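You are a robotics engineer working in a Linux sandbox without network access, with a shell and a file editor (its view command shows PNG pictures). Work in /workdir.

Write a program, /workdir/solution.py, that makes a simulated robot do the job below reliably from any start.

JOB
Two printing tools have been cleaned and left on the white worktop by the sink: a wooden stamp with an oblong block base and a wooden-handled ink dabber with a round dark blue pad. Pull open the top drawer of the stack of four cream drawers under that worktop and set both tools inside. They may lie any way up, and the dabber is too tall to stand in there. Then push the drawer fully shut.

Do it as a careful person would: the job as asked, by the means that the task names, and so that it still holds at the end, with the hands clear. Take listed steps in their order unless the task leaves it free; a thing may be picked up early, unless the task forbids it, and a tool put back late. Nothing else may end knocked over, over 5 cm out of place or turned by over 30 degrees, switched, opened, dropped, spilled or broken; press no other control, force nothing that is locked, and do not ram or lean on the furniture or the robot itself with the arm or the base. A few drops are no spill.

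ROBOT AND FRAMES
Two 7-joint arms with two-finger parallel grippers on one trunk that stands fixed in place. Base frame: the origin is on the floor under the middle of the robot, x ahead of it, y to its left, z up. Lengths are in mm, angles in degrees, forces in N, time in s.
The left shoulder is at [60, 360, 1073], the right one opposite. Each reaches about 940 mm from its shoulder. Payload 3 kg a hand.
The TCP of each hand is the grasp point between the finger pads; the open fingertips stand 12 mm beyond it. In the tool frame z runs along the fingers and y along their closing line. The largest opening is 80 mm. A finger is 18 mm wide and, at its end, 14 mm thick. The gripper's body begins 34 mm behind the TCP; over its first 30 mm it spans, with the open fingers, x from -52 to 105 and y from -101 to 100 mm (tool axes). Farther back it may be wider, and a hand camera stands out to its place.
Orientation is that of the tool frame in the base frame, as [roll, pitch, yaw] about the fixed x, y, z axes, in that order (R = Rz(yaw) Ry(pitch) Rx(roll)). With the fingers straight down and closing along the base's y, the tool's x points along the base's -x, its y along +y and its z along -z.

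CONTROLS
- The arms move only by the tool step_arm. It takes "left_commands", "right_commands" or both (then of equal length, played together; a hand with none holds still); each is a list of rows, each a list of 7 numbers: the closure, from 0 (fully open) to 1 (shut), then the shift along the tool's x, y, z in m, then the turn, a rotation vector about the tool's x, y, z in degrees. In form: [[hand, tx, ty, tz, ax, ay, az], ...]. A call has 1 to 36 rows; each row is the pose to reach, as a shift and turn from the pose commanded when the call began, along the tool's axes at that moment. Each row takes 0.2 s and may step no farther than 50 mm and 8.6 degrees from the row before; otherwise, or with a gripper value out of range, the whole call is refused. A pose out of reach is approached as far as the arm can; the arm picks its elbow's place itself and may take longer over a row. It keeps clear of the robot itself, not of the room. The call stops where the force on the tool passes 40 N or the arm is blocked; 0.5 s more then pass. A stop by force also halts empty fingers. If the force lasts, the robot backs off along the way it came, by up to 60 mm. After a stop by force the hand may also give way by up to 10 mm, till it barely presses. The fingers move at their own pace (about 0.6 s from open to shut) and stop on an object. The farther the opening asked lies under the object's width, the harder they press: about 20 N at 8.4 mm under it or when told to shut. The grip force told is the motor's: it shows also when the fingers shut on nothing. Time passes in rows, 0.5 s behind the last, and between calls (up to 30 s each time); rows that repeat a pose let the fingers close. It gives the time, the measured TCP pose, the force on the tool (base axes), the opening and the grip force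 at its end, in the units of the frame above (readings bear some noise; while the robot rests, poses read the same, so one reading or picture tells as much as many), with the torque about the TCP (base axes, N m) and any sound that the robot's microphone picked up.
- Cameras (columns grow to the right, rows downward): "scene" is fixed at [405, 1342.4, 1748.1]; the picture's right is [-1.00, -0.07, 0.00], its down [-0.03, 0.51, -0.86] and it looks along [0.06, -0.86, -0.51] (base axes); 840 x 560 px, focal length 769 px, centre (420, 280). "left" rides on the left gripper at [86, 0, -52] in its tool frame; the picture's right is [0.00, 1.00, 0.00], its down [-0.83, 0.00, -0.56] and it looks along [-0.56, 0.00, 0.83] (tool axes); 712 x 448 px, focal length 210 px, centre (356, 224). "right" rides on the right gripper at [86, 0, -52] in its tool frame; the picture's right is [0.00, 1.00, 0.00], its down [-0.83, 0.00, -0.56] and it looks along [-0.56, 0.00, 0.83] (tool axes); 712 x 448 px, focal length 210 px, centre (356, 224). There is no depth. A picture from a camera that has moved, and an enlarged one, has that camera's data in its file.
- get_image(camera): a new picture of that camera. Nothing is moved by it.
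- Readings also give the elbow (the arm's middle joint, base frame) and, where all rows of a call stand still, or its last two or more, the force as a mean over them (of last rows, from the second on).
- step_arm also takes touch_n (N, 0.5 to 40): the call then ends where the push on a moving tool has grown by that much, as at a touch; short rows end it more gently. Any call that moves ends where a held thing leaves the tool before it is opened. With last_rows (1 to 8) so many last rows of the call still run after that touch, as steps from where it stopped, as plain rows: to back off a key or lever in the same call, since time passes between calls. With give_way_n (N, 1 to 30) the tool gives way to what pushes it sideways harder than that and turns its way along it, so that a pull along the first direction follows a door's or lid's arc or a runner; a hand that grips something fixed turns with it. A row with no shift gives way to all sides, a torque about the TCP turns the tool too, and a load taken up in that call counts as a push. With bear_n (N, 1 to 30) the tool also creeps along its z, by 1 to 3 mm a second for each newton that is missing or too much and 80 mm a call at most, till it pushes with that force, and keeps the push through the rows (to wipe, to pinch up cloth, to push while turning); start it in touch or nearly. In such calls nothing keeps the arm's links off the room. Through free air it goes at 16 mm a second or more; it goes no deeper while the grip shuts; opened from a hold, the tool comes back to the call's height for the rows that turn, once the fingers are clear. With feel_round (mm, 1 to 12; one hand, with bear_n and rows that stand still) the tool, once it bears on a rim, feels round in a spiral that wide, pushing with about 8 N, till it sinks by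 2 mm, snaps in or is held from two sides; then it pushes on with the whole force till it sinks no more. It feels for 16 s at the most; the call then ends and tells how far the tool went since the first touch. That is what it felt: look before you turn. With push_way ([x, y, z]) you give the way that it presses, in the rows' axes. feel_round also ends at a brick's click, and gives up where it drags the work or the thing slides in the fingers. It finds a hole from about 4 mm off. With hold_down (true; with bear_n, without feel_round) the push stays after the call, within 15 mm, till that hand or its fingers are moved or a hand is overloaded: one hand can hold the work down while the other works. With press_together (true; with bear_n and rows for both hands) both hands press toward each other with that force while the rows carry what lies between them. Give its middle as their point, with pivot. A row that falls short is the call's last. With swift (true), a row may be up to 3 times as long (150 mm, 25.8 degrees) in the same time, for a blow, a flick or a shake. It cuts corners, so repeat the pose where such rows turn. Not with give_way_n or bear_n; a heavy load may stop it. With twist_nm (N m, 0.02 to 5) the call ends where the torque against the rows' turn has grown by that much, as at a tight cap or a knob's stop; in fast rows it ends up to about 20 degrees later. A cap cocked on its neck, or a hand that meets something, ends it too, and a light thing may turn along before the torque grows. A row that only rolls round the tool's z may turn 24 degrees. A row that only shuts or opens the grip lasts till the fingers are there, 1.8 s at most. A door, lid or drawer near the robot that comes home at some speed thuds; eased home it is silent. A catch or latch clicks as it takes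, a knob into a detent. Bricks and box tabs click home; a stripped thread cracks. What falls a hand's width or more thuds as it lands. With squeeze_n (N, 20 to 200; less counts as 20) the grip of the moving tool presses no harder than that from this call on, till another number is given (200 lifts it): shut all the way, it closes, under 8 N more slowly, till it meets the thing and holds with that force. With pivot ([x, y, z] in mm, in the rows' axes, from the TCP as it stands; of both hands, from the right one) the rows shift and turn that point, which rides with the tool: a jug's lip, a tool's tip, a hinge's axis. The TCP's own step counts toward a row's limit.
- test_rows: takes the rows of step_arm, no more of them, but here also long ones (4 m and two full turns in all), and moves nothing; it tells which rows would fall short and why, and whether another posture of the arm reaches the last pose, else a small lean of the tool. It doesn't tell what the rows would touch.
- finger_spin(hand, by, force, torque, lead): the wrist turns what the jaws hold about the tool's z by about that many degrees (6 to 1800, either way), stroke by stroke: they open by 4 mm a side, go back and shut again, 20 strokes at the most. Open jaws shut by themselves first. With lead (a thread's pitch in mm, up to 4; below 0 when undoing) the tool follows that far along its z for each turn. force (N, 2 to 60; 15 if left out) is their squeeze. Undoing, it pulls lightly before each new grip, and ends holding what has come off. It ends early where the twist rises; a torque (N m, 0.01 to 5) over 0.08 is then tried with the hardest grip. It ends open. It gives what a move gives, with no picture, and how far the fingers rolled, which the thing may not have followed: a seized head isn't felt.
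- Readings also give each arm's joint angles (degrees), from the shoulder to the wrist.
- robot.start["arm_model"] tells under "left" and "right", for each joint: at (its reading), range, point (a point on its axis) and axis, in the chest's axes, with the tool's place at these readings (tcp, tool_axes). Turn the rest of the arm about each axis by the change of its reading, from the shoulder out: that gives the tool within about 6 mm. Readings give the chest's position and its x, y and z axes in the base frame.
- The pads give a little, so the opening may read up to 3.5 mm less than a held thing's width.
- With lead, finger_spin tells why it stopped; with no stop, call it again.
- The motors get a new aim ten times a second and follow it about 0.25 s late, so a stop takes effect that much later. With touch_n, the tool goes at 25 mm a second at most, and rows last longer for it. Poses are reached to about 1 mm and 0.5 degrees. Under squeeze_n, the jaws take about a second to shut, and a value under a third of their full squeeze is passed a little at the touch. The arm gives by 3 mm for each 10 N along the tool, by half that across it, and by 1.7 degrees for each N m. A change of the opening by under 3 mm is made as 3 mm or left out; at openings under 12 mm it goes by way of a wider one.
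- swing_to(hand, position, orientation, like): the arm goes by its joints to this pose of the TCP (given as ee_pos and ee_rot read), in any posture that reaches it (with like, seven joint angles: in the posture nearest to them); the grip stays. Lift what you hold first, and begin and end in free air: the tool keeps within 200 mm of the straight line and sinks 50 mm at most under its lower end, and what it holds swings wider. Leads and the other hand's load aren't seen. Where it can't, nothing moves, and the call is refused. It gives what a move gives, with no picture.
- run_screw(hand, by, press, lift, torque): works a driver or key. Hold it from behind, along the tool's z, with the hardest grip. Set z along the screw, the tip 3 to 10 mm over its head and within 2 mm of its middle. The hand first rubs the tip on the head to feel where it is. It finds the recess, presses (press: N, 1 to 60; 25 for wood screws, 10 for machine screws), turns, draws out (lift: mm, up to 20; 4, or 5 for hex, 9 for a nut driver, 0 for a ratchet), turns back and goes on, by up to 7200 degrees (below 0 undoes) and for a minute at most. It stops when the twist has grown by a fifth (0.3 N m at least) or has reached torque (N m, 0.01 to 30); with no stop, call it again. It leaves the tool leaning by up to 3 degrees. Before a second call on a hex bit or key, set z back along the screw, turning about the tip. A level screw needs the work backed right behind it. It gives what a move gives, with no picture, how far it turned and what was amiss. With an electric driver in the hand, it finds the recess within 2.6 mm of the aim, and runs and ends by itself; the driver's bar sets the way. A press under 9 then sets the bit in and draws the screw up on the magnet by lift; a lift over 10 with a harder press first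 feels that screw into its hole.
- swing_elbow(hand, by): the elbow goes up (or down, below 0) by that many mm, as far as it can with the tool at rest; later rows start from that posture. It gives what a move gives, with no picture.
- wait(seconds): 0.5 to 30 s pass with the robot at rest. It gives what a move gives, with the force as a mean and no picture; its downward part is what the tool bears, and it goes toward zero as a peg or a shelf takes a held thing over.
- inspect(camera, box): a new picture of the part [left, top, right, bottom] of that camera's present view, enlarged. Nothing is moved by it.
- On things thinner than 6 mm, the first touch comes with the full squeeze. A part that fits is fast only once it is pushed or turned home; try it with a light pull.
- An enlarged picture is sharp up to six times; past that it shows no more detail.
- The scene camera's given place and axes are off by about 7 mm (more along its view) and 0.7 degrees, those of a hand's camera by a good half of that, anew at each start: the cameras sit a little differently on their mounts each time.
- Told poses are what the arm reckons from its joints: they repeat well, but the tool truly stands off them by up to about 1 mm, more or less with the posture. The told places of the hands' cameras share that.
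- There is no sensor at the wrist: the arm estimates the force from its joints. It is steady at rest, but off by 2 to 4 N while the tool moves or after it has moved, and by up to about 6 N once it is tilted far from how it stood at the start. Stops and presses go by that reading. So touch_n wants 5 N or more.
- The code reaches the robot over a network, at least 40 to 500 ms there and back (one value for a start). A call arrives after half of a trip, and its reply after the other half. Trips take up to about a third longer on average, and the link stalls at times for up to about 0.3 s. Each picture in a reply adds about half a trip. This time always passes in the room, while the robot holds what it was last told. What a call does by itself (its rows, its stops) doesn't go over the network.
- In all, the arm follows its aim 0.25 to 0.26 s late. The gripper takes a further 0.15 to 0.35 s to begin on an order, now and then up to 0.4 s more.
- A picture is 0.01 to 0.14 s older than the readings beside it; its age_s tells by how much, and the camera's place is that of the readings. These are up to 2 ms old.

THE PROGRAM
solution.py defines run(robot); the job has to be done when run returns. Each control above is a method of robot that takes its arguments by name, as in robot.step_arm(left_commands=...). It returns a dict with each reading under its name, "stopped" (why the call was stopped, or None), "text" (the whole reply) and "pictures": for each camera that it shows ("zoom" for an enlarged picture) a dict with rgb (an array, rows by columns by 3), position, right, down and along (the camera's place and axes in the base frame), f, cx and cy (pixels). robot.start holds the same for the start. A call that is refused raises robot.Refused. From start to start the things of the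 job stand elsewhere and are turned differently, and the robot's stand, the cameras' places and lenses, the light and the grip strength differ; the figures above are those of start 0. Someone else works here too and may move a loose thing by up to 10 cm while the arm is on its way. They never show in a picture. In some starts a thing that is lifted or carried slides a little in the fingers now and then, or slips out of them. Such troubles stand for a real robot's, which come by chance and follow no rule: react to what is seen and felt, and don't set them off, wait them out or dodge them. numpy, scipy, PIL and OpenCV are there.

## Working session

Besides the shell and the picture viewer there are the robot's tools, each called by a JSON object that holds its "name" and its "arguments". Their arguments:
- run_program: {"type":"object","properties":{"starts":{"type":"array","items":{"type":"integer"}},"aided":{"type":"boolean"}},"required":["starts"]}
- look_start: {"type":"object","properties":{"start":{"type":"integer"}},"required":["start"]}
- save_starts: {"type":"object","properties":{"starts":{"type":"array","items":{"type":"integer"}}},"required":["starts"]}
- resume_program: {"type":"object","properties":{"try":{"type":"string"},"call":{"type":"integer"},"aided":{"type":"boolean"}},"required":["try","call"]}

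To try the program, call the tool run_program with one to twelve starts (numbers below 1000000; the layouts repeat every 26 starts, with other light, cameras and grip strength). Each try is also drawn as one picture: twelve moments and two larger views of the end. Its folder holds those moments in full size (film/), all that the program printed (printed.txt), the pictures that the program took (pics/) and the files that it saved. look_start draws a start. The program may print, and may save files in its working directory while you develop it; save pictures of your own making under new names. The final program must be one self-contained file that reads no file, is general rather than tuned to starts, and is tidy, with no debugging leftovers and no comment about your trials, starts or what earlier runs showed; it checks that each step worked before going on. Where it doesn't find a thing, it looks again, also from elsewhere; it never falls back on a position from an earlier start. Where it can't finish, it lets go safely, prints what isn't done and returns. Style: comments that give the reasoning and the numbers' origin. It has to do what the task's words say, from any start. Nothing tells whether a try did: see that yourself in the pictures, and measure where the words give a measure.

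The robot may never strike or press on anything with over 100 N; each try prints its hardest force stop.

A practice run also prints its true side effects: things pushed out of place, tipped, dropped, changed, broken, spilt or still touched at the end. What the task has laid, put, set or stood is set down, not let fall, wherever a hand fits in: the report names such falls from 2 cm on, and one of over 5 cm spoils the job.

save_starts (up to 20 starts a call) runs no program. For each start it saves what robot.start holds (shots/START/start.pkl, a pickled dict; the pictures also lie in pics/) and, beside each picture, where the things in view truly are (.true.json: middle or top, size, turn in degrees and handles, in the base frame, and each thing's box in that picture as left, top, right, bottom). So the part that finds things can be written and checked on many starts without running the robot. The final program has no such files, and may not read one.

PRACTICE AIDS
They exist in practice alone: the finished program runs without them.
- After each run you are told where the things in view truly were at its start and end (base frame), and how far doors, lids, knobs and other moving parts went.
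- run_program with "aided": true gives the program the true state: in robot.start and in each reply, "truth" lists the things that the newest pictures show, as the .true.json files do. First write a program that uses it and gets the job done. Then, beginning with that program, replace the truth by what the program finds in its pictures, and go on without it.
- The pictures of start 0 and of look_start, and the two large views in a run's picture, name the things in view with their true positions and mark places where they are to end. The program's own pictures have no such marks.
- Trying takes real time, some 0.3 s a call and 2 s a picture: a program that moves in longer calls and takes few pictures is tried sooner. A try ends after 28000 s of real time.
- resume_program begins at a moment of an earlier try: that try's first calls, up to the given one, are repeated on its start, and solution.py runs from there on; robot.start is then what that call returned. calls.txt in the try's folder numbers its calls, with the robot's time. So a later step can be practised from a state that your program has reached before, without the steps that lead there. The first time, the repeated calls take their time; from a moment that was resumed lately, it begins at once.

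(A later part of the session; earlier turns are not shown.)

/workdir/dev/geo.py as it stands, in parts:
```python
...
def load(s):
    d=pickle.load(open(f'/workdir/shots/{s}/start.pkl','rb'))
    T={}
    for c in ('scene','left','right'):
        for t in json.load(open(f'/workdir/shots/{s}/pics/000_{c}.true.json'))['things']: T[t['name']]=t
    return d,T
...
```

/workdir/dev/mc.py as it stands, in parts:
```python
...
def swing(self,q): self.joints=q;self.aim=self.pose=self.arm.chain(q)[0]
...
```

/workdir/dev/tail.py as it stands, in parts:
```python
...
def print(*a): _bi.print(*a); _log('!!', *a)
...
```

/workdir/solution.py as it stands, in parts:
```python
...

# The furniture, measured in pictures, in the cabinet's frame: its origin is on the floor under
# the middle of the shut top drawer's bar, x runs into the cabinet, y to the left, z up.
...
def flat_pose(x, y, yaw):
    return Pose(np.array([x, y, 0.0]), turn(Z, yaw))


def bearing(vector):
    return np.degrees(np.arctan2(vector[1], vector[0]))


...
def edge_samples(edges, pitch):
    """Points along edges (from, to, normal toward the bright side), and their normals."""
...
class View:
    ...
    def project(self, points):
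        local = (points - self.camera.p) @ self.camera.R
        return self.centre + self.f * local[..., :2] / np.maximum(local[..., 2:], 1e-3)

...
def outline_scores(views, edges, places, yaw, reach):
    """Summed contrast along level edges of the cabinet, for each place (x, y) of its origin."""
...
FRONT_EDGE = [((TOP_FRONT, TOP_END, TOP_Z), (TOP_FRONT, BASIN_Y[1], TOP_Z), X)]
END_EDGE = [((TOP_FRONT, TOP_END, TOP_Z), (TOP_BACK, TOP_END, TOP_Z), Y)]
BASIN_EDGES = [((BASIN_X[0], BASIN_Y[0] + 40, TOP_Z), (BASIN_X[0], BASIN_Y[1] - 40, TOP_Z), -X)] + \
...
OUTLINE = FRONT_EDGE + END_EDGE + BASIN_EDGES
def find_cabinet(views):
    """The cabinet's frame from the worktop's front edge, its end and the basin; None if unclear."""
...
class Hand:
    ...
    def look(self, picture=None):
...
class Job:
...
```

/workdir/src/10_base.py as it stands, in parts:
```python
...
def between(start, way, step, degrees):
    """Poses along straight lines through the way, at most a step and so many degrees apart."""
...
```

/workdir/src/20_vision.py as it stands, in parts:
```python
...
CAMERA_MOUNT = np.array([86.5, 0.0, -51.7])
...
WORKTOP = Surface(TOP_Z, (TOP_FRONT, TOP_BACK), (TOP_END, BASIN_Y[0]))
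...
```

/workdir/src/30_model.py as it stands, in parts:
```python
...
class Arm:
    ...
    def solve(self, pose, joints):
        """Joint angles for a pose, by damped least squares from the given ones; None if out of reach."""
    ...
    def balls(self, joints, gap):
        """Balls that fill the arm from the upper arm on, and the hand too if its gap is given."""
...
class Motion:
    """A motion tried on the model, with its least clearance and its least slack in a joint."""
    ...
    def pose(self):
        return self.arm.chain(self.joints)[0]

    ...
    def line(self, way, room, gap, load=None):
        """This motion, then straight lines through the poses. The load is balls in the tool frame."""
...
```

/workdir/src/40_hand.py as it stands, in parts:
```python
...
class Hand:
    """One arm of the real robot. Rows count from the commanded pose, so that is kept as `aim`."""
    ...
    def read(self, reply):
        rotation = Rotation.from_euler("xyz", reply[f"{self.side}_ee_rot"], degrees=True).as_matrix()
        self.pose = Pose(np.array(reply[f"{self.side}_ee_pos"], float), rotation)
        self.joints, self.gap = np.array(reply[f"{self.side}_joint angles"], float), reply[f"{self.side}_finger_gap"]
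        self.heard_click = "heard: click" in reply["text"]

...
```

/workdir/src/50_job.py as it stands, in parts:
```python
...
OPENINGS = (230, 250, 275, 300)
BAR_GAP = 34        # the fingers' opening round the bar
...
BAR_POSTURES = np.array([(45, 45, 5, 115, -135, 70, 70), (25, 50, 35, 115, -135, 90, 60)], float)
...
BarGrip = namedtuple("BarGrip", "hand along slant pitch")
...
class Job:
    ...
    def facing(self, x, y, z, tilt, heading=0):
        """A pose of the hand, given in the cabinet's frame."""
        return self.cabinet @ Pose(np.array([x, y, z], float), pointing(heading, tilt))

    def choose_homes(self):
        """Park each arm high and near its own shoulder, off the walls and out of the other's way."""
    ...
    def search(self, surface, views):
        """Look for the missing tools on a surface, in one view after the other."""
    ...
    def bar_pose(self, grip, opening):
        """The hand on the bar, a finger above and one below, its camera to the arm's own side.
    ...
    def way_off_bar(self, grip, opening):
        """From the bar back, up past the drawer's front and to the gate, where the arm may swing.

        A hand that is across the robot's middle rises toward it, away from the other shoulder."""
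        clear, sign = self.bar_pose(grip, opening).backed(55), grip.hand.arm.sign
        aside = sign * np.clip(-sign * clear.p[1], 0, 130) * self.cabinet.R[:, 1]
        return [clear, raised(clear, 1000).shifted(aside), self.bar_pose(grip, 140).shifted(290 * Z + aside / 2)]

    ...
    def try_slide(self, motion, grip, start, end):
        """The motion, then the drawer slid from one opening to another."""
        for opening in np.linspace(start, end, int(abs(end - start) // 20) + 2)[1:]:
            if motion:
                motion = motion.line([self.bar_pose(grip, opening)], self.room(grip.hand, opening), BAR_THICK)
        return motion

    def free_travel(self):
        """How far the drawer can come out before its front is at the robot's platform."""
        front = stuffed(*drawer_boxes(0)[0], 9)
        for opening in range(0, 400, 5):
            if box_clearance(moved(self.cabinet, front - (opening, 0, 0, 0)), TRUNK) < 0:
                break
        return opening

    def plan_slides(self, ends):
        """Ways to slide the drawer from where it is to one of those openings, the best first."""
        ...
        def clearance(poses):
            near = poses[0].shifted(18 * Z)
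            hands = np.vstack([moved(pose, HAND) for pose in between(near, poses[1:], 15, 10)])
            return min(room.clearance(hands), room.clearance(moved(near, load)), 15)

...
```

{"name": "run_program", "arguments": {"starts": [156,157,158,159,160,161,162,163,164]}}

```text
start 156: the program ran to its end; ended at 25 s after 6 calls; force stops 0; side effects: none; picture: runs/038_start156/film.png
truly, at the start (base frame, mm): top sink unit drawer middle [788.0, 123.0, 788.0], slid to 0.0 (shut 0.0, open 455.0); thank you stamp middle [745.0, 106.0, 945.0], turned 147.0 degrees; ink dabber middle [872.0, -42.0, 957.0], turned 164.0 degrees
truly, at the end (base frame, mm): top sink unit drawer middle [788.0, 123.0, 788.0], slid to 0.0 (shut 0.0, open 455.0); thank you stamp middle [745.0, 106.0, 945.0], turned 147.0 degrees; ink dabber middle [872.0, -42.0, 957.0], turned 164.0 degrees
truly, parts that move: top sink unit drawer slides from 0 (shut) to 455 (open) mm: 0 at the start, 0 to 0 on the way, 0 at the end
Giving up: there is no room to slide the drawer far enough from where the robot stands.
Not done: the stamp is not put away; the ink dabber is not put away.

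start 157: the program ran to its end; ended at 263 s after 85 calls; force stops 0; side effects: none; picture: runs/038_start157/film.png
truly, at the start (base frame, mm): top sink unit drawer middle [838.0, 73.0, 788.0], slid to 0.0 (shut 0.0, open 455.0); thank you stamp middle [844.0, 80.0, 945.0], turned 42.0 degrees; ink dabber middle [681.0, -89.0, 957.0], turned -79.0 degrees
truly, at the end (base frame, mm): top sink unit drawer middle [838.0, 73.0, 788.0], slid to 0.0 (shut 0.0, open 455.0); thank you stamp middle [839.0, 156.0, 802.0], turned 8.0 degrees; ink dabber middle [750.0, -15.0, 786.0], turned -91.0 degrees
truly, parts that move: top sink unit drawer slides from 0 (shut) to 455 (open) mm: 0 at the start, 0 to 294.5 on the way, 0 at the end; second sink unit drawer slides from 0 (shut) to 455 (open) mm: 0 at the start, 0 to 0 on the way, 0 at the end; third sink unit drawer slides from 0 (shut) to 455 (open) mm: 0 at the start, 0 to 0 on the way, 0 at the end
Looking again: the ink dabber is 68 mm from where it was seen.
Done: both tools are in the drawer and it is shut.

start 158: the program ran to its end; ended at 219 s after 78 calls; force stops 0; side effects: none; picture: runs/038_start158/film.png
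truly, at the start (base frame, mm): top sink unit drawer middle [788.0, -77.0, 788.0], slid to 0.0 (shut 0.0, open 455.0); thank you stamp middle [684.0, -84.0, 945.0], turned 62.0 degrees; ink dabber middle [773.0, -297.0, 957.0], turned 157.0 degrees
truly, at the end (base frame, mm): top sink unit drawer middle [788.0, -77.0, 788.0], slid to 0.1 (shut 0.0, open 455.0); thank you stamp middle [789.0, -163.0, 802.0], turned 62.0 degrees; ink dabber middle [682.0, 7.0, 786.0], turned 74.0 degrees
truly, parts that move: top sink unit drawer slides from 0 (shut) to 455 (open) mm: 0 at the start, 0 to 296.7 on the way, 0.1 at the end; second sink unit drawer slides from 0 (shut) to 455 (open) mm: 0 at the start, 0 to 0 on the way, 0 at the end; third sink unit drawer slides from 0 (shut) to 455 (open) mm: 0 at the start, 0 to 0 on the way, 0 at the end
Done: both tools are in the drawer and it is shut.

start 159: the program ran to its end; ended at 226 s after 78 calls; force stops 0; side effects: none; picture: runs/038_start159/film.png
truly, at the start (base frame, mm): top sink unit drawer middle [788.0, -77.0, 788.0], slid to 0.0 (shut 0.0, open 455.0); thank you stamp middle [704.0, -17.0, 945.0], turned -53.0 degrees; ink dabber middle [597.0, -164.0, 957.0], turned 40.0 degrees
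truly, at the end (base frame, mm): top sink unit drawer middle [788.0, -77.0, 788.0], slid to 0.0 (shut 0.0, open 455.0); thank you stamp middle [786.0, 7.0, 802.0], turned -54.0 degrees; ink dabber middle [703.0, -165.0, 786.0], turned 96.0 degrees
truly, parts that move: top sink unit drawer slides from 0 (shut) to 455 (open) mm: 0 at the start, 0 to 295.4 on the way, 0 at the end; second sink unit drawer slides from 0 (shut) to 455 (open) mm: 0 at the start, 0 to 0 on the way, 0 at the end; third sink unit drawer slides from 0 (shut) to 455 (open) mm: 0 at the start, 0 to 0 on the way, 0 at the end
Done: both tools are in the drawer and it is shut.

start 160: the program ran to its end; ended at 219 s after 78 calls; force stops 0; side effects: none; picture: runs/038_start160/film.png
truly, at the start (base frame, mm): top sink unit drawer middle [738.0, 73.0, 788.0], slid to 0.0 (shut 0.0, open 455.0); thank you stamp middle [531.0, 129.0, 945.0], turned 54.0 degrees; ink dabber middle [528.0, -138.0, 957.0], turned -156.0 degrees; plastic cup middle [870.0, 150.0, 952.0], turned 90.0 degrees
truly, at the end (base frame, mm): top sink unit drawer middle [738.0, 73.0, 788.0], slid to 0.0 (shut 0.0, open 455.0); thank you stamp middle [738.0, -14.0, 802.0], turned 54.0 degrees; ink dabber middle [653.0, 155.0, 786.0], turned -81.0 degrees
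truly, parts that move: top sink unit drawer slides from 0 (shut) to 455 (open) mm: 0 at the start, 0 to 294.7 on the way, 0 at the end; second sink unit drawer slides from 0 (shut) to 455 (open) mm: 0 at the start, 0 to 0 on the way, 0 at the end; third sink unit drawer slides from 0 (shut) to 455 (open) mm: 0 at the start, 0 to 0 on the way, 0 at the end
Done: both tools are in the drawer and it is shut.

start 161: the program ran to its end; ended at 224 s after 79 calls; force stops 0; side effects: none; picture: runs/038_start161/film.png
truly, at the start (base frame, mm): top sink unit drawer middle [738.0, -77.0, 788.0], slid to 0.0 (shut 0.0, open 455.0); thank you stamp middle [529.0, 116.0, 945.0], turned 27.0 degrees; ink dabber middle [672.0, -129.0, 957.0], turned 97.0 degrees; plastic cup middle [960.0, -86.0, 952.0], turned 90.0 degrees
truly, at the end (base frame, mm): top sink unit drawer middle [738.0, -77.0, 788.0], slid to 0.1 (shut 0.0, open 455.0); thank you stamp middle [739.0, -164.0, 802.0], turned 27.0 degrees; ink dabber middle [648.0, 4.0, 786.0], turned 89.0 degrees
truly, parts that move: top sink unit drawer slides from 0 (shut) to 455 (open) mm: 0 at the start, 0 to 297.2 on the way, 0.1 at the end; second sink unit drawer slides from 0 (shut) to 455 (open) mm: 0 at the start, 0 to 0 on the way, 0 at the end; third sink unit drawer slides from 0 (shut) to 455 (open) mm: 0 at the start, 0 to 0 on the way, 0 at the end
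Done: both tools are in the drawer and it is shut.

start 162: the program ran to its end; ended at 236 s after 86 calls; force stops 0; side effects: none; picture: runs/038_start162/film.png
truly, at the start (base frame, mm): top sink unit drawer middle [738.0, 23.0, 788.0], slid to 0.0 (shut 0.0, open 455.0); thank you stamp middle [736.0, -80.0, 945.0], turned 69.0 degrees; ink dabber middle [622.0, -207.0, 957.0], turned 31.0 degrees
truly, at the end (base frame, mm): top sink unit drawer middle [738.0, 23.0, 788.0], slid to 0.0 (shut 0.0, open 455.0); thank you stamp middle [737.0, 105.0, 802.0], turned 69.0 degrees; ink dabber middle [653.0, -70.0, 786.0], turned 98.0 degrees
truly, parts that move: top sink unit drawer slides from 0 (shut) to 455 (open) mm: 0 at the start, 0 to 296 on the way, 0 at the end; second sink unit drawer slides from 0 (shut) to 455 (open) mm: 0 at the start, 0 to 0 on the way, 0 at the end; third sink unit drawer slides from 0 (shut) to 455 (open) mm: 0 at the start, 0 to 0 on the way, 0 at the end
Looking again: the ink dabber is 52 mm from where it was seen.
Done: both tools are in the drawer and it is shut.

start 163: the program ran to its end; ended at 244 s after 78 calls; force stops 0; side effects: none; picture: runs/038_start163/film.png
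truly, at the start (base frame, mm): top sink unit drawer middle [788.0, -27.0, 788.0], slid to 0.0 (shut 0.0, open 455.0); thank you stamp middle [809.0, -57.0, 945.0], turned 153.0 degrees; ink dabber middle [856.0, -144.0, 957.0], turned 118.0 degrees
truly, at the end (base frame, mm): top sink unit drawer middle [788.0, -27.0, 788.0], slid to 0.0 (shut 0.0, open 455.0); thank you stamp middle [756.0, -112.0, 802.0], turned 153.0 degrees; ink dabber middle [698.0, 57.0, 786.0], turned 86.0 degrees
truly, parts that move: top sink unit drawer slides from 0 (shut) to 455 (open) mm: 0 at the start, 0 to 296.6 on the way, 0 at the end; second sink unit drawer slides from 0 (shut) to 455 (open) mm: 0 at the start, 0 to 0 on the way, 0 at the end; third sink unit drawer slides from 0 (shut) to 455 (open) mm: 0 at the start, 0 to 0 on the way, 0 at the end
Done: both tools are in the drawer and it is shut.

start 164: the program ran to its end; ended at 228 s after 86 calls; force stops 0; side effects: none; picture: runs/038_start164/film.png
truly, at the start (base frame, mm): top sink unit drawer middle [738.0, 23.0, 788.0], slid to 0.0 (shut 0.0, open 455.0); thank you stamp middle [571.0, 182.0, 945.0], turned -138.0 degrees; ink dabber middle [693.0, -22.0, 957.0], turned 65.0 degrees
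truly, at the end (base frame, mm): top sink unit drawer middle [738.0, 23.0, 788.0], slid to -0.0 (shut 0.0, open 455.0); thank you stamp middle [726.0, -65.0, 802.0], turned -138.0 degrees; ink dabber middle [656.0, 103.0, 786.0], turned 95.0 degrees
truly, parts that move: top sink unit drawer slides from 0 (shut) to 455 (open) mm: 0 at the start, 0 to 297.1 on the way, -0 at the end; second sink unit drawer slides from 0 (shut) to 455 (open) mm: 0 at the start, 0 to 0 on the way, 0 at the end; third sink unit drawer slides from 0 (shut) to 455 (open) mm: 0 at the start, 0 to 0 on the way, 0 at the end
Looking again: the ink dabber is 68 mm from where it was seen.
Done: both tools are in the drawer and it is shut.
```

```bash
cd /workdir && cat runs/038_start156/calls.txt; ls runs/038_start156/pics; python - <<'EOF'
from PIL import Image, ImageDraw
import glob,sys
fs=[f for f in sorted(glob.glob('/workdir/runs/038_start156/pics/*.png'))]
W,H=712,448; im=Image.new('RGB',(W*2,H*((len(fs)+1)//2)))
for i,f in enumerate(fs):
    p=Image.open(f).convert('RGB').resize((W,H)); ImageDraw.Draw(p).text((4,4),f.split('/')[-1],fill=(255,255,0)); im.paste(p,(i%2*W,i//2*H))
im.save('/workdir/dev/s156.png')
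EOF
```

```text
1 6.0 s step_arm
2 9.3 s step_arm
3 13.1 s step_arm
4 13.2 s get_image
5 23.3 s swing_to
6 25.1 s swing_to
000_left.json
000_left.png
000_right.json
000_right.png
000_scene.json
000_scene.png
006_left.json
006_left.png
```

View /workdir/dev/s156.png

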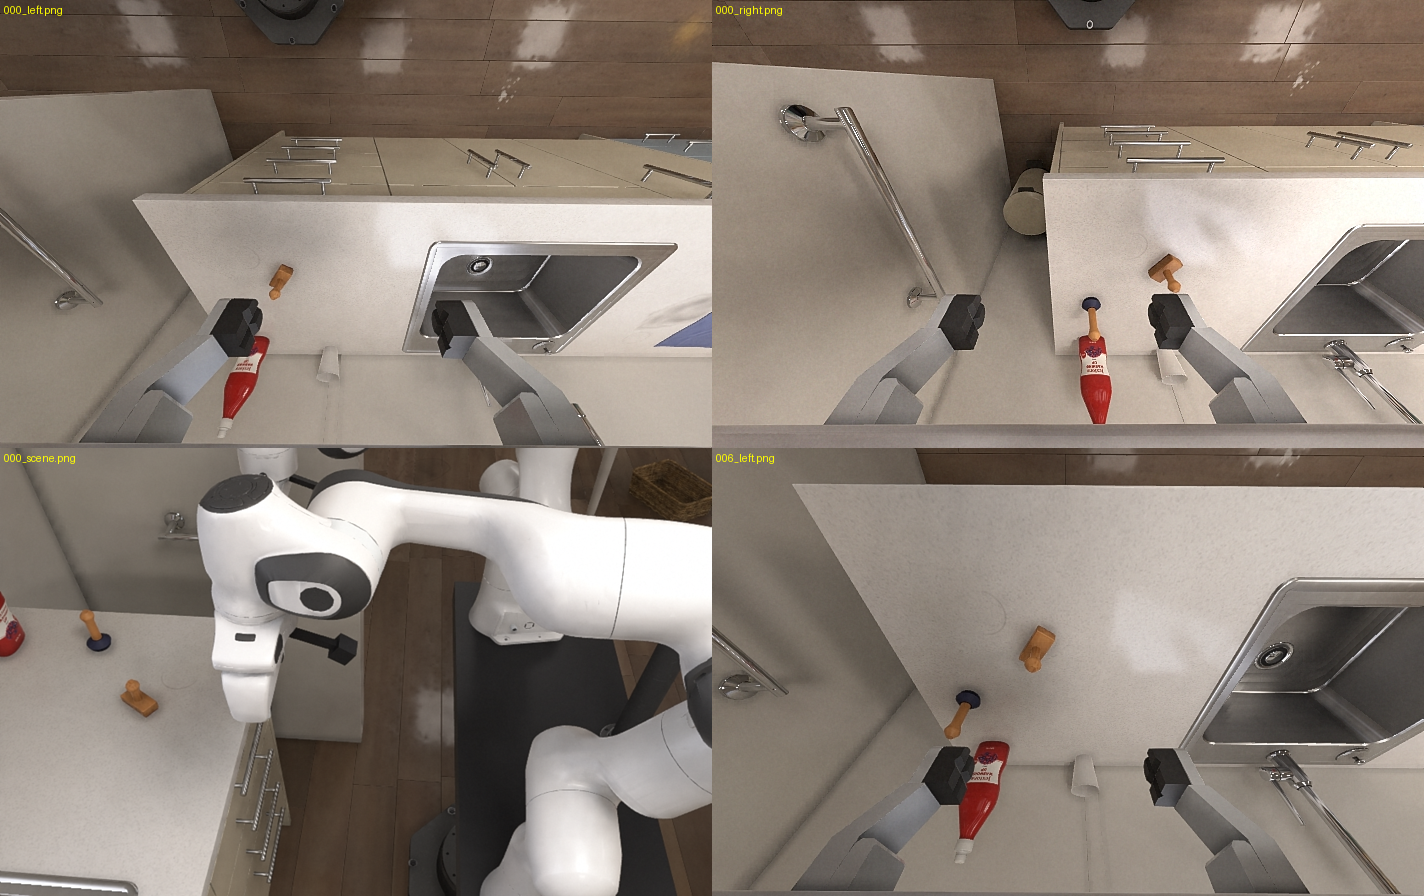

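{"name": "save_starts", "arguments": {"starts": [156]}}

```text
shots/156: start.pkl, pics/000_scene.true.json, pics/000_right.true.json, pics/000_left.true.json
```

```bash
cd /workdir && cat > /tmp/c.py <<'EOF'
import sys,glob,pickle,json
sys.path.insert(0,'/workdir')
from solution import *
from PIL import Image
np.set_printoptions(precision=2,suppress=True,linewidth=200)
d=pickle.load(open('/workdir/shots/156/start.pkl','rb'))
class F: start=d
j=Job(F)
views=[h.look(d['pictures'][h.side]) for h in j.hands]
print([h.mount for h in j.hands])
c=find_cabinet(views); print(c and (c.p,bearing(c.R[:,0])))
for name,(p,y) in dict(true=((552,123),0),got=(c.p[:2],bearing(c.R[:,0]))).items():
    for r in (6,3):
        print(name,r,[[round(float(outline_scores([v],e,np.array(p,float),y,r)),1) for e in (FRONT_EDGE,END_EDGE,BASIN_EDGES)] for v in views])
ims=[]
for v in views:
    a=np.repeat((v.white*255).astype(np.uint8)[...,None],3,2).copy()
    pts,_=edge_samples(OUTLINE,10)
    for P,col in ((c,(255,0,0)),(flat_pose(552,123,0),(0,200,0))):
        for q in v.project(P(pts)): cv2.circle(a,tuple(int(x) for x in q),1,col,-1)
    ims.append(a)
    w=v.log[...,0]-v.blue; print(np.percentile(w,[5,25,50,75]))
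Image.fromarray(np.hstack(ims)).save('/workdir/dev/a.png')
EOF
python /tmp/c.py
```

```text
[array([ 86.3 ,   4.5 , -46.35]), array([ 87.5 ,   0.65, -50.  ])]
(array([553.12, 123.34,   0.  ]), np.float64(-0.35000000000000003))
true 6 [[23.0, 11.1, 6.7], [13.2, 25.4, 11.3]]
true 3 [[13.6, 6.7, 2.8], [10.5, 23.8, 7.9]]
got 6 [[28.5, 11.8, 9.1], [14.1, 25.2, 9.6]]
got 3 [[22.6, 8.0, 10.4], [11.0, 24.1, 4.2]]
[0.05 0.11 0.16 0.29]
[0.07 0.13 0.18 0.28]
```

View /workdir/dev/a.png

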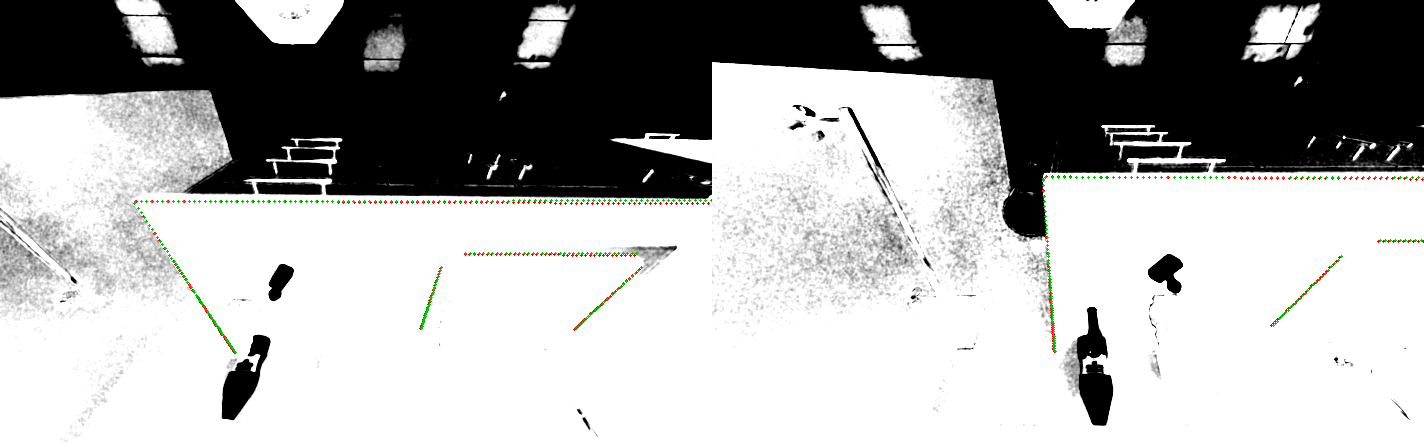

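```bash
cd /workdir && cat runs/038_start156/pics/006_left.json | head -c 900; echo; cat > /tmp/c2.py <<'EOF'
exec(open('/tmp/c.py').read().split("for name,")[0])
m=json.load(open('/workdir/runs/038_start156/pics/006_left.json')); print(m.keys())
EOF
python /tmp/c2.py; python - <<'EOF'
import pickle,numpy as np
for s in (0,156):
    d=pickle.load(open(f'/workdir/shots/{s}/start.pkl','rb'))
    print({k:d[k] for k in d if 'joint angles' in k or 'ee_' in k or 'chest' in k})
    p=d['pictures']['left']; print({k:p[k] for k in p if k!='rgb'})
EOF
```

```text
{"position": [563.1, 153.7, 1213.0], "right": [0.0055, 1.0, -0.0033], "down": [0.7762, -0.0021, 0.6305], "along": [0.6305, -0.006, -0.7762], "f": 209.6, "cx": 356.0, "cy": 224.0, "age_s": 0.022}
[array([ 86.3 ,   4.5 , -46.35]), array([ 87.5 ,   0.65, -50.  ])]
(array([553.12, 123.34,   0.  ]), np.float64(-0.35000000000000003))
dict_keys(['position', 'right', 'down', 'along', 'f', 'cx', 'cy', 'age_s'])
{'left_ee_pos': [583.7, 363.9, 1150.5], 'left_ee_rot': [180.0, 0.0, 180.0], 'left_joint angles': [0.0, -6.7, -0.4, 114.6, -0.1, 72.2, -0.4], 'right_ee_pos': [533.2, -150.4, 1171.3], 'right_ee_rot': [-180.0, 0.0, -180.0], 'right_joint angles': [17.9, -8.1, 5.6, 113.0, 0.9, 75.1, 23.2], 'chest position': [-0.1, -0.1, 1073.1], 'chest axes': [[1.0, 0.0, 0.0], [0.0, 1.0, 0.0], [0.0, 0.0, 1.0]]}
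{'position': array([ 497. ,  363.7, 1201.3]), 'right': array([-4.e-04,  1.e+00,  1.e-03]), 'down': array([ 8.261e-01, -2.000e-04,  5.636e-01]), 'along': array([ 0.5636,  0.0009, -0.8261]), 'f': 209.6, 'cx': 356.0, 'cy': 224.0, 'age_s': 0.095}
{'left_ee_pos': [448.3, 275.5, 1213.6], 'left_ee_rot': [-180.0, 0.0, -180.0], 'left_joint angles': [4.3, -29.4, 6.2, 126.7, 3.1, 82.6, 9.3], 'right_ee_pos': [505.7, -98.9, 1187.5], 'right_ee_rot': [-180.0, 0.0, -180.0], 'right_joint angles': [24.4, -8.4, 5.5, 110.9, 0.8, 77.4, 29.7], 'chest position': [0.1, 0.0, 1073.0], 'chest axes': [[1.0, 0.0, 0.0], [0.0, 1.0, 0.0], [0.0, 0.0, 1.0]]}
{'position': array([ 362. ,  276.2, 1264.6]), 'right': array([ 1.e-03,  1.e+00, -5.e-04]), 'down': array([ 8.269e-01, -6.000e-04,  5.623e-01]), 'along': array([ 0.5623, -0.001 , -0.8269]), 'f': 209.6, 'cx': 356.0, 'cy': 224.0, 'age_s': 0.041}
```

```bash
cd /workdir && cat > /tmp/c2.py <<'EOF'
exec(open('/tmp/c.py').read().split("for name,")[0])
m=json.load(open('/workdir/runs/038_start156/pics/006_left.json')); m['rgb']=np.array(Image.open('/workdir/runs/038_start156/pics/006_left.png').convert('RGB'))
j.cabinet=c; h=j.hands[0]; P=j.facing(100,30,1170,5); print(P(CAMERA_MOUNT), m['position'])
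old=h.pose; h.pose=P; v=h.look(m); h.pose=old
c2=find_cabinet(views+[v]*2); print('second',c2 and (c2.p,bearing(c2.R[:,0])))
for name,(p,y) in dict(first=(c.p[:2],bearing(c.R[:,0])),second=(c2.p[:2],bearing(c2.R[:,0]))).items():
    for r in (6,3):
        print(name,r,[[round(float(outline_scores([v],e,np.array(p,float),y,r)),1) for e in (FRONT_EDGE,END_EDGE,BASIN_EDGES)] for v in views+[v]])
ims=[]
for u in views+[v]:
    a=u.rgb.astype(np.uint8).copy()
    pts,_=edge_samples(OUTLINE,10)
    for Q,col in ((c2,(255,0,0)),(c,(0,200,0))):
        for q in u.project(Q(pts)): cv2.circle(a,tuple(int(x) for x in q),1,col,-1)
    ims.append(a)
ims.append(np.repeat((v.white*255).astype(np.uint8)[...,None],3,2))
Image.fromarray(np.vstack([np.hstack(ims[:2]),np.hstack(ims[2:])])).save('/workdir/dev/a.png')
def fmove(self,way,step=0):
    for p in between(self.aim,way,25,10):
        q=self.arm.solve(p,self.joints); assert q is not None; self.joints=q
    if way: self.aim=self.pose=way[-1]
Hand.move=fmove
j.choose_homes(); print([(h.pose.p,h.home) for h in j.hands])
j.cabinet=c2; j.search(WORKTOP,[v]+views); print({n:(s.pose.p,s.upright,s.match) for n,s in j.tools.items()})
print(j.free_travel(), len(j.plan_slides(OPENINGS)))
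EOF
python /tmp/c2.py
```

```text
[array([ 86.3 ,   4.5 , -46.35]), array([ 87.5 ,   0.65, -50.  ])]
(array([553.12, 123.34,   0.  ]), np.float64(-0.35000000000000003))
[ 562.62  153.28 1213.96] [563.1, 153.7, 1213.0]
second (array([552.94, 123.24,   0.  ]), np.float64(-0.40000000000000174))
first 6 [[28.5, 11.8, 9.1], [14.1, 25.2, 9.6], [29.7, 11.8, 13.5]]
first 3 [[22.6, 8.0, 10.4], [11.0, 24.1, 4.2], [29.8, 11.8, 11.1]]
second 6 [[28.6, 11.9, 9.0], [14.2, 25.1, 9.1], [29.7, 11.8, 13.5]]
second 3 [[23.4, 8.5, 10.3], [10.6, 23.7, 3.6], [29.8, 12.0, 11.2]]
[(array([ 330.,  400., 1280.]), array([  0.45, -48.7 ,  -4.81, 129.28,  -3.62,  99.31,  -3.29])), (array([ 290., -400., 1280.]), array([ 15.6 , -57.16, -11.78, 131.96, -10.16, 104.44,   6.62]))]
{'stamp': (array([744.95, 105.95, 910.  ]), np.True_, np.float32(0.8790793)), 'ink dabber': (array([870.11, -43.88, 910.  ]), np.True_, np.float32(0.8213572))}
395 0
```

```bash
cd /workdir && cat > /tmp/c3.py <<'EOF'
src=open('/tmp/c2.py').read()
exec(open('/tmp/c.py').read().split("for name,")[0])
def fmove(self,way,step=0):
    for p in between(self.aim,way,25,10):
        q=self.arm.solve(p,self.joints); assert q is not None; self.joints=q
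    if way: self.aim=self.pose=way[-1]
Hand.move=fmove
for S in (156,0):
    d=pickle.load(open(f'/workdir/shots/{S}/start.pkl','rb'))
    class F: start=d
    j=Job(F); j.cabinet=c
    j.choose_homes(); print(S,[(h.pose.p,h.home) for h in j.hands])
    print(np.array(d['arm_model']['right']['point']), d['arm_model']['right']['at'])
    for hand in j.hands:
        room=j.room(hand,0); print(hand.side,'home clear',room.clearance(hand.arm.balls(hand.home,34)))
        for posture in BAR_POSTURES:
            grip=BarGrip(hand,0,0,44)
            q=hand.arm.solve(j.bar_pose(grip,0),posture)
            if q is None: print('  no ik'); continue
            g=j.try_slide(Motion(hand.arm,q),grip,0,0); print('  ',q,round(g.clearance),round(g.slack),end=' ')
            g=g.line(j.way_off_bar(grip,0),room,BAR_GAP); print('gate',round(g.clearance),round(g.slack),end=' ')
            e=Motion(hand.arm,hand.home).swing(g.joints,room,BAR_GAP); print('swing',round(e.clearance),round(e.slack))
EOF
python /tmp/c3.py
```

```text
[array([ 86.3 ,   4.5 , -46.35]), array([ 87.5 ,   0.65, -50.  ])]
(array([553.12, 123.34,   0.  ]), np.float64(-0.35000000000000003))
156 [(array([ 330.,  400., 1280.]), array([  0.45, -48.7 ,  -4.81, 129.28,  -3.62,  99.31,  -3.29])), (array([ 290., -400., 1280.]), array([ 15.6 , -57.16, -11.78, 131.96, -10.16, 104.44,   6.62]))]
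[[  60.  -360.     0. ]
 [  60.  -360.     0. ]
 [  18.1 -379.   312.6]
 [  88.8 -338.2  324.6]
 [ 429.3 -142.6  321.5]
 [ 429.3 -142.6  321.5]
 [ 505.8  -99.   214.6]] [24.42, -8.38, 5.52, 110.92, 0.8, 77.41, 29.69]
left home clear 84.68196447856093
   [  38.03   32.73   -1.17  138.52 -142.08   72.65   85.05] 14 20 gate 14 14 swing 15 14
   [   7.72   36.1    25.41  140.18 -149.86   81.57   73.87] 14 14 gate 14 11 swing 15 11
right home clear 55.52470371575383
   [  47.14   48.54    9.76  105.09 -120.84   71.06   62.87] 14 20 gate 14 20 swing -21 20
   [  24.86   55.36   34.23  106.92 -134.28   84.06   54.58] 14 20 gate 14 20 swing -8 20
0 [(array([ 330.,  400., 1280.]), array([ -2.35, -48.52,  -3.32, 129.33,  -2.5 ,  99.13,  -4.94])), (array([ 290., -340., 1280.]), array([ 13.93, -55.66,  -4.21, 132.47,  -3.54, 103.09,  10.76]))]
[[  60.  -360.     0. ]
 [  60.  -360.     0. ]
 [  17.6 -373.7  312.8]
 [  92.5 -341.   324.4]
 [ 452.5 -185.1  305.2]
 [ 452.5 -185.1  305.2]
 [ 533.3 -150.3  198.2]] [17.89, -8.1, 5.62, 112.98, 0.87, 75.1, 23.22]
left home clear 85.19700788340569
   [  38.02   32.76   -1.17  138.48 -142.09   72.64   85.05] 14 20 gate 14 14 swing 15 14
   [   7.71   36.12   25.4   140.15 -149.87   81.56   73.86] 14 14 gate 14 11 swing 15 11
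right home clear 68.62703645768295
   [  47.14   48.57    9.75  105.02 -120.84   71.05   62.84] 14 20 gate 14 20 swing 5 20
   [  24.87   55.39   34.22  106.86 -134.3    84.05   54.56] 14 20 gate 14 20 swing 15 20
```

{"name": "save_starts", "arguments": {"starts": [2002,2003,2004,2005,2006,2007,2008,2009,2010,2011,2012,2013,2014,2015,2016,2018,2019,2020,2021,2023]}}

```text
shots/2002: start.pkl, pics/000_scene.true.json, pics/000_right.true.json, pics/000_left.true.json
shots/2003: start.pkl, pics/000_scene.true.json, pics/000_right.true.json, pics/000_left.true.json
shots/2004: start.pkl, pics/000_scene.true.json, pics/000_right.true.json, pics/000_left.true.json
shots/2005: start.pkl, pics/000_scene.true.json, pics/000_right.true.json, pics/000_left.true.json
shots/2006: start.pkl, pics/000_scene.true.json, pics/000_right.true.json, pics/000_left.true.json
shots/2007: start.pkl, pics/000_scene.true.json, pics/000_right.true.json, pics/000_left.true.json
shots/2008: start.pkl, pics/000_scene.true.json, pics/000_right.true.json, pics/000_left.true.json
shots/2009: start.pkl, pics/000_scene.true.json, pics/000_right.true.json, pics/000_left.true.json
shots/2010: start.pkl, pics/000_scene.true.json, pics/000_right.true.json, pics/000_left.true.json
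shots/2011: start.pkl, pics/000_scene.true.json, pics/000_right.true.json, pics/000_left.true.json
shots/2012: start.pkl, pics/000_scene.true.json, pics/000_right.true.json, pics/000_left.true.json
shots/2013: start.pkl, pics/000_scene.true.json, pics/000_right.true.json, pics/000_left.true.json
shots/2014: start.pkl, pics/000_scene.true.json, pics/000_right.true.json, pics/000_left.true.json
shots/2015: start.pkl, pics/000_scene.true.json, pics/000_right.true.json, pics/000_left.true.json
shots/2016: start.pkl, pics/000_scene.true.json, pics/000_right.true.json, pics/000_left.true.json
shots/2018: start.pkl, pics/000_scene.true.json, pics/000_right.true.json, pics/000_left.true.json
shots/2019: start.pkl, pics/000_scene.true.json, pics/000_right.true.json, pics/000_left.true.json
shots/2020: start.pkl, pics/000_scene.true.json, pics/000_right.true.json, pics/000_left.true.json
shots/2021: start.pkl, pics/000_scene.true.json, pics/000_right.true.json, pics/000_left.true.json
shots/2023: start.pkl, pics/000_scene.true.json, pics/000_right.true.json, pics/000_left.true.json
```

{"name": "save_starts", "arguments": {"starts": [2024,2025,2026,2027,2028,2029,2030,2031,2032,2033,2034,2035,2036,2037,2038,2039,2040,2041,2042,2044]}}

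```text
shots/2024: start.pkl, pics/000_scene.true.json, pics/000_right.true.json, pics/000_left.true.json
shots/2025: start.pkl, pics/000_scene.true.json, pics/000_right.true.json, pics/000_left.true.json
shots/2026: start.pkl, pics/000_scene.true.json, pics/000_right.true.json, pics/000_left.true.json
shots/2027: start.pkl, pics/000_scene.true.json, pics/000_right.true.json, pics/000_left.true.json
shots/2028: start.pkl, pics/000_scene.true.json, pics/000_right.true.json, pics/000_left.true.json
shots/2029: start.pkl, pics/000_scene.true.json, pics/000_right.true.json, pics/000_left.true.json
shots/2030: start.pkl, pics/000_scene.true.json, pics/000_right.true.json, pics/000_left.true.json
shots/2031: start.pkl, pics/000_scene.true.json, pics/000_right.true.json, pics/000_left.true.json
shots/2032: start.pkl, pics/000_scene.true.json, pics/000_right.true.json, pics/000_left.true.json
shots/2033: start.pkl, pics/000_scene.true.json, pics/000_right.true.json, pics/000_left.true.json
shots/2034: start.pkl, pics/000_scene.true.json, pics/000_right.true.json, pics/000_left.true.json
shots/2035: start.pkl, pics/000_scene.true.json, pics/000_right.true.json, pics/000_left.true.json
shots/2036: start.pkl, pics/000_scene.true.json, pics/000_right.true.json, pics/000_left.true.json
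shots/2037: start.pkl, pics/000_scene.true.json, pics/000_right.true.json, pics/000_left.true.json
shots/2038: start.pkl, pics/000_scene.true.json, pics/000_right.true.json, pics/000_left.true.json
shots/2039: start.pkl, pics/000_scene.true.json, pics/000_right.true.json, pics/000_left.true.json
shots/2040: start.pkl, pics/000_scene.true.json, pics/000_right.true.json, pics/000_left.true.json
shots/2041: start.pkl, pics/000_scene.true.json, pics/000_right.true.json, pics/000_left.true.json
shots/2042: start.pkl, pics/000_scene.true.json, pics/000_right.true.json, pics/000_left.true.json
shots/2044: start.pkl, pics/000_scene.true.json, pics/000_right.true.json, pics/000_left.true.json
```

{"name": "save_starts", "arguments": {"starts": [2045,2046,2047,2049,2050,2051,2052,2053,2054,2055,2056,2057,2058,2059,2060,2061,2062,2063,2064,2065]}}

```text
shots/2045: start.pkl, pics/000_scene.true.json, pics/000_right.true.json, pics/000_left.true.json
shots/2046: start.pkl, pics/000_scene.true.json, pics/000_right.true.json, pics/000_left.true.json
shots/2047: start.pkl, pics/000_scene.true.json, pics/000_right.true.json, pics/000_left.true.json
shots/2049: start.pkl, pics/000_scene.true.json, pics/000_right.true.json, pics/000_left.true.json
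shots/2050: start.pkl, pics/000_scene.true.json, pics/000_right.true.json, pics/000_left.true.json
shots/2051: start.pkl, pics/000_scene.true.json, pics/000_right.true.json, pics/000_left.true.json
shots/2052: start.pkl, pics/000_scene.true.json, pics/000_right.true.json, pics/000_left.true.json
shots/2053: start.pkl, pics/000_scene.true.json, pics/000_right.true.json, pics/000_left.true.json
shots/2054: start.pkl, pics/000_scene.true.json, pics/000_right.true.json, pics/000_left.true.json
shots/2055: start.pkl, pics/000_scene.true.json, pics/000_right.true.json, pics/000_left.true.json
shots/2056: start.pkl, pics/000_scene.true.json, pics/000_right.true.json, pics/000_left.true.json
shots/2057: start.pkl, pics/000_scene.true.json, pics/000_right.true.json, pics/000_left.true.json
shots/2058: start.pkl, pics/000_scene.true.json, pics/000_right.true.json, pics/000_left.true.json
shots/2059: start.pkl, pics/000_scene.true.json, pics/000_right.true.json, pics/000_left.true.json
shots/2060: start.pkl, pics/000_scene.true.json, pics/000_right.true.json, pics/000_left.true.json
shots/2061: start.pkl, pics/000_scene.true.json, pics/000_right.true.json, pics/000_left.true.json
shots/2062: start.pkl, pics/000_scene.true.json, pics/000_right.true.json, pics/000_left.true.json
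shots/2063: start.pkl, pics/000_scene.true.json, pics/000_right.true.json, pics/000_left.true.json
shots/2064: start.pkl, pics/000_scene.true.json, pics/000_right.true.json, pics/000_left.true.json
shots/2065: start.pkl, pics/000_scene.true.json, pics/000_right.true.json, pics/000_left.true.json
```

```bash
cd /workdir && ls shots | tr '\n' ' '; cat dev/geo.py; python - <<'EOF'
import pickle,glob,numpy as np
L=[];R=[]
for f in glob.glob('shots/*/start.pkl'):
    d=pickle.load(open(f,'rb')); L.append(d['left_ee_pos']+d['left_ee_rot']+d['left_joint angles']); R.append(d['right_ee_pos']+d['right_ee_rot']+d['right_joint angles'])
np.set_printoptions(precision=0,suppress=True,linewidth=200)
for A in (np.array(L),np.array(R)): print(A.min(0),A.max(0),sep='\n')
EOF
```

```text
0 1 10 11 12 13 14 15 156 16 17 18 19 2 20 2002 2003 2004 2005 2006 2007 2008 2009 2010 2011 2012 2013 2014 2015 2016 2018 2019 2020 2021 2023 2024 2025 2026 2027 2028 2029 2030 2031 2032 2033 2034 2035 2036 2037 2038 2039 2040 2041 2042 2044 2045 2046 2047 2049 2050 2051 2052 2053 2054 2055 2056 2057 2058 2059 2060 2061 2062 2063 2064 2065 21 22 23 24 25 26 27 28 29 3 30 31 32 33 34 35 36 37 38 39 4 5 6 7 8 9 import pickle,json,numpy as np,cv2
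def load(s):
    d=pickle.load(open(f'/workdir/shots/{s}/start.pkl','rb'))
    T={}
    for c in ('scene','left','right'):
        for t in json.load(open(f'/workdir/shots/{s}/pics/000_{c}.true.json'))['things']: T[t['name']]=t
    return d,T
def cab(T):
    t=T['top sink unit drawer'];u=-np.array(t['axis'],float);u/=np.linalg.norm(u)
    v=np.cross([0,0,1],u);o=np.array(t['handles'][0],float);o[2]=0
    return o,u,v
def proj(p,P):
    d=np.asarray(P,float)-p['position'];z=d@p['along']
    z=np.where(z>1,z,np.nan)
    return np.stack([p['cx']+p['f']*(d@p['right'])/z,p['cy']+p['f']*(d@p['down'])/z],-1)
def rect(p,o,a,b,ar,br,res,grid=50):
    A=np.arange(ar[0],ar[1],res*np.sign(ar[1]-ar[0]));B=np.arange(br[0],br[1],res*np.sign(br[1]-br[0]))
    P=o+A[None,:,None]*a+B[:,None,None]*b
    q=np.nan_to_num(proj(p,P),nan=-10).astype(np.float32)-0.5
    im=cv2.remap(np.ascontiguousarray(p['rgb'][...,::-1]),q[...,0],q[...,1],cv2.INTER_CUBIC)
    if grid:
        ov=im.copy()
        for g in range(-2000,2000,grid):
            if min(ar)<=g<=max(ar):
                i=int(abs(g-ar[0])/res);cv2.line(ov,(i,0),(i,im.shape[0]),(0,255,0),1)
                if g%(2*grid)==0: cv2.putText(im,str(g),(i+1,12),0,0.4,(255,0,0),1);cv2.putText(ov,str(g),(i+1,12),0,0.4,(255,0,0),1)
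            if min(br)<=g<=max(br):
                i=int(abs(g-br[0])/res);cv2.line(ov,(0,i),(im.shape[1],i),(0,255,0),1)
                cv2.putText(im,str(g),(1,i-1),0,0.4,(255,0,0),1);cv2.putText(ov,str(g),(1,i-1),0,0.4,(255,0,0),1)
        im=cv2.addWeighted(im,0.8,ov,0.2,0)
    return im
[ 332.  -58. 1111. -180.   -0. -180.  -32.  -35.   -3.   73.   -1.   66.  -33.]
[ 669.  591. 1221.  180.    0.  180.   48.   19.    9.  138.    4.   88.   55.]
[ 352. -524. 1112. -180.   -0. -180.  -20.  -49.   -6.   78.   -4.   66.  -22.]
[ 676.  -61. 1221.  180.    0.  180.   29.   18.   10.  149.    3.   89.   33.]
```

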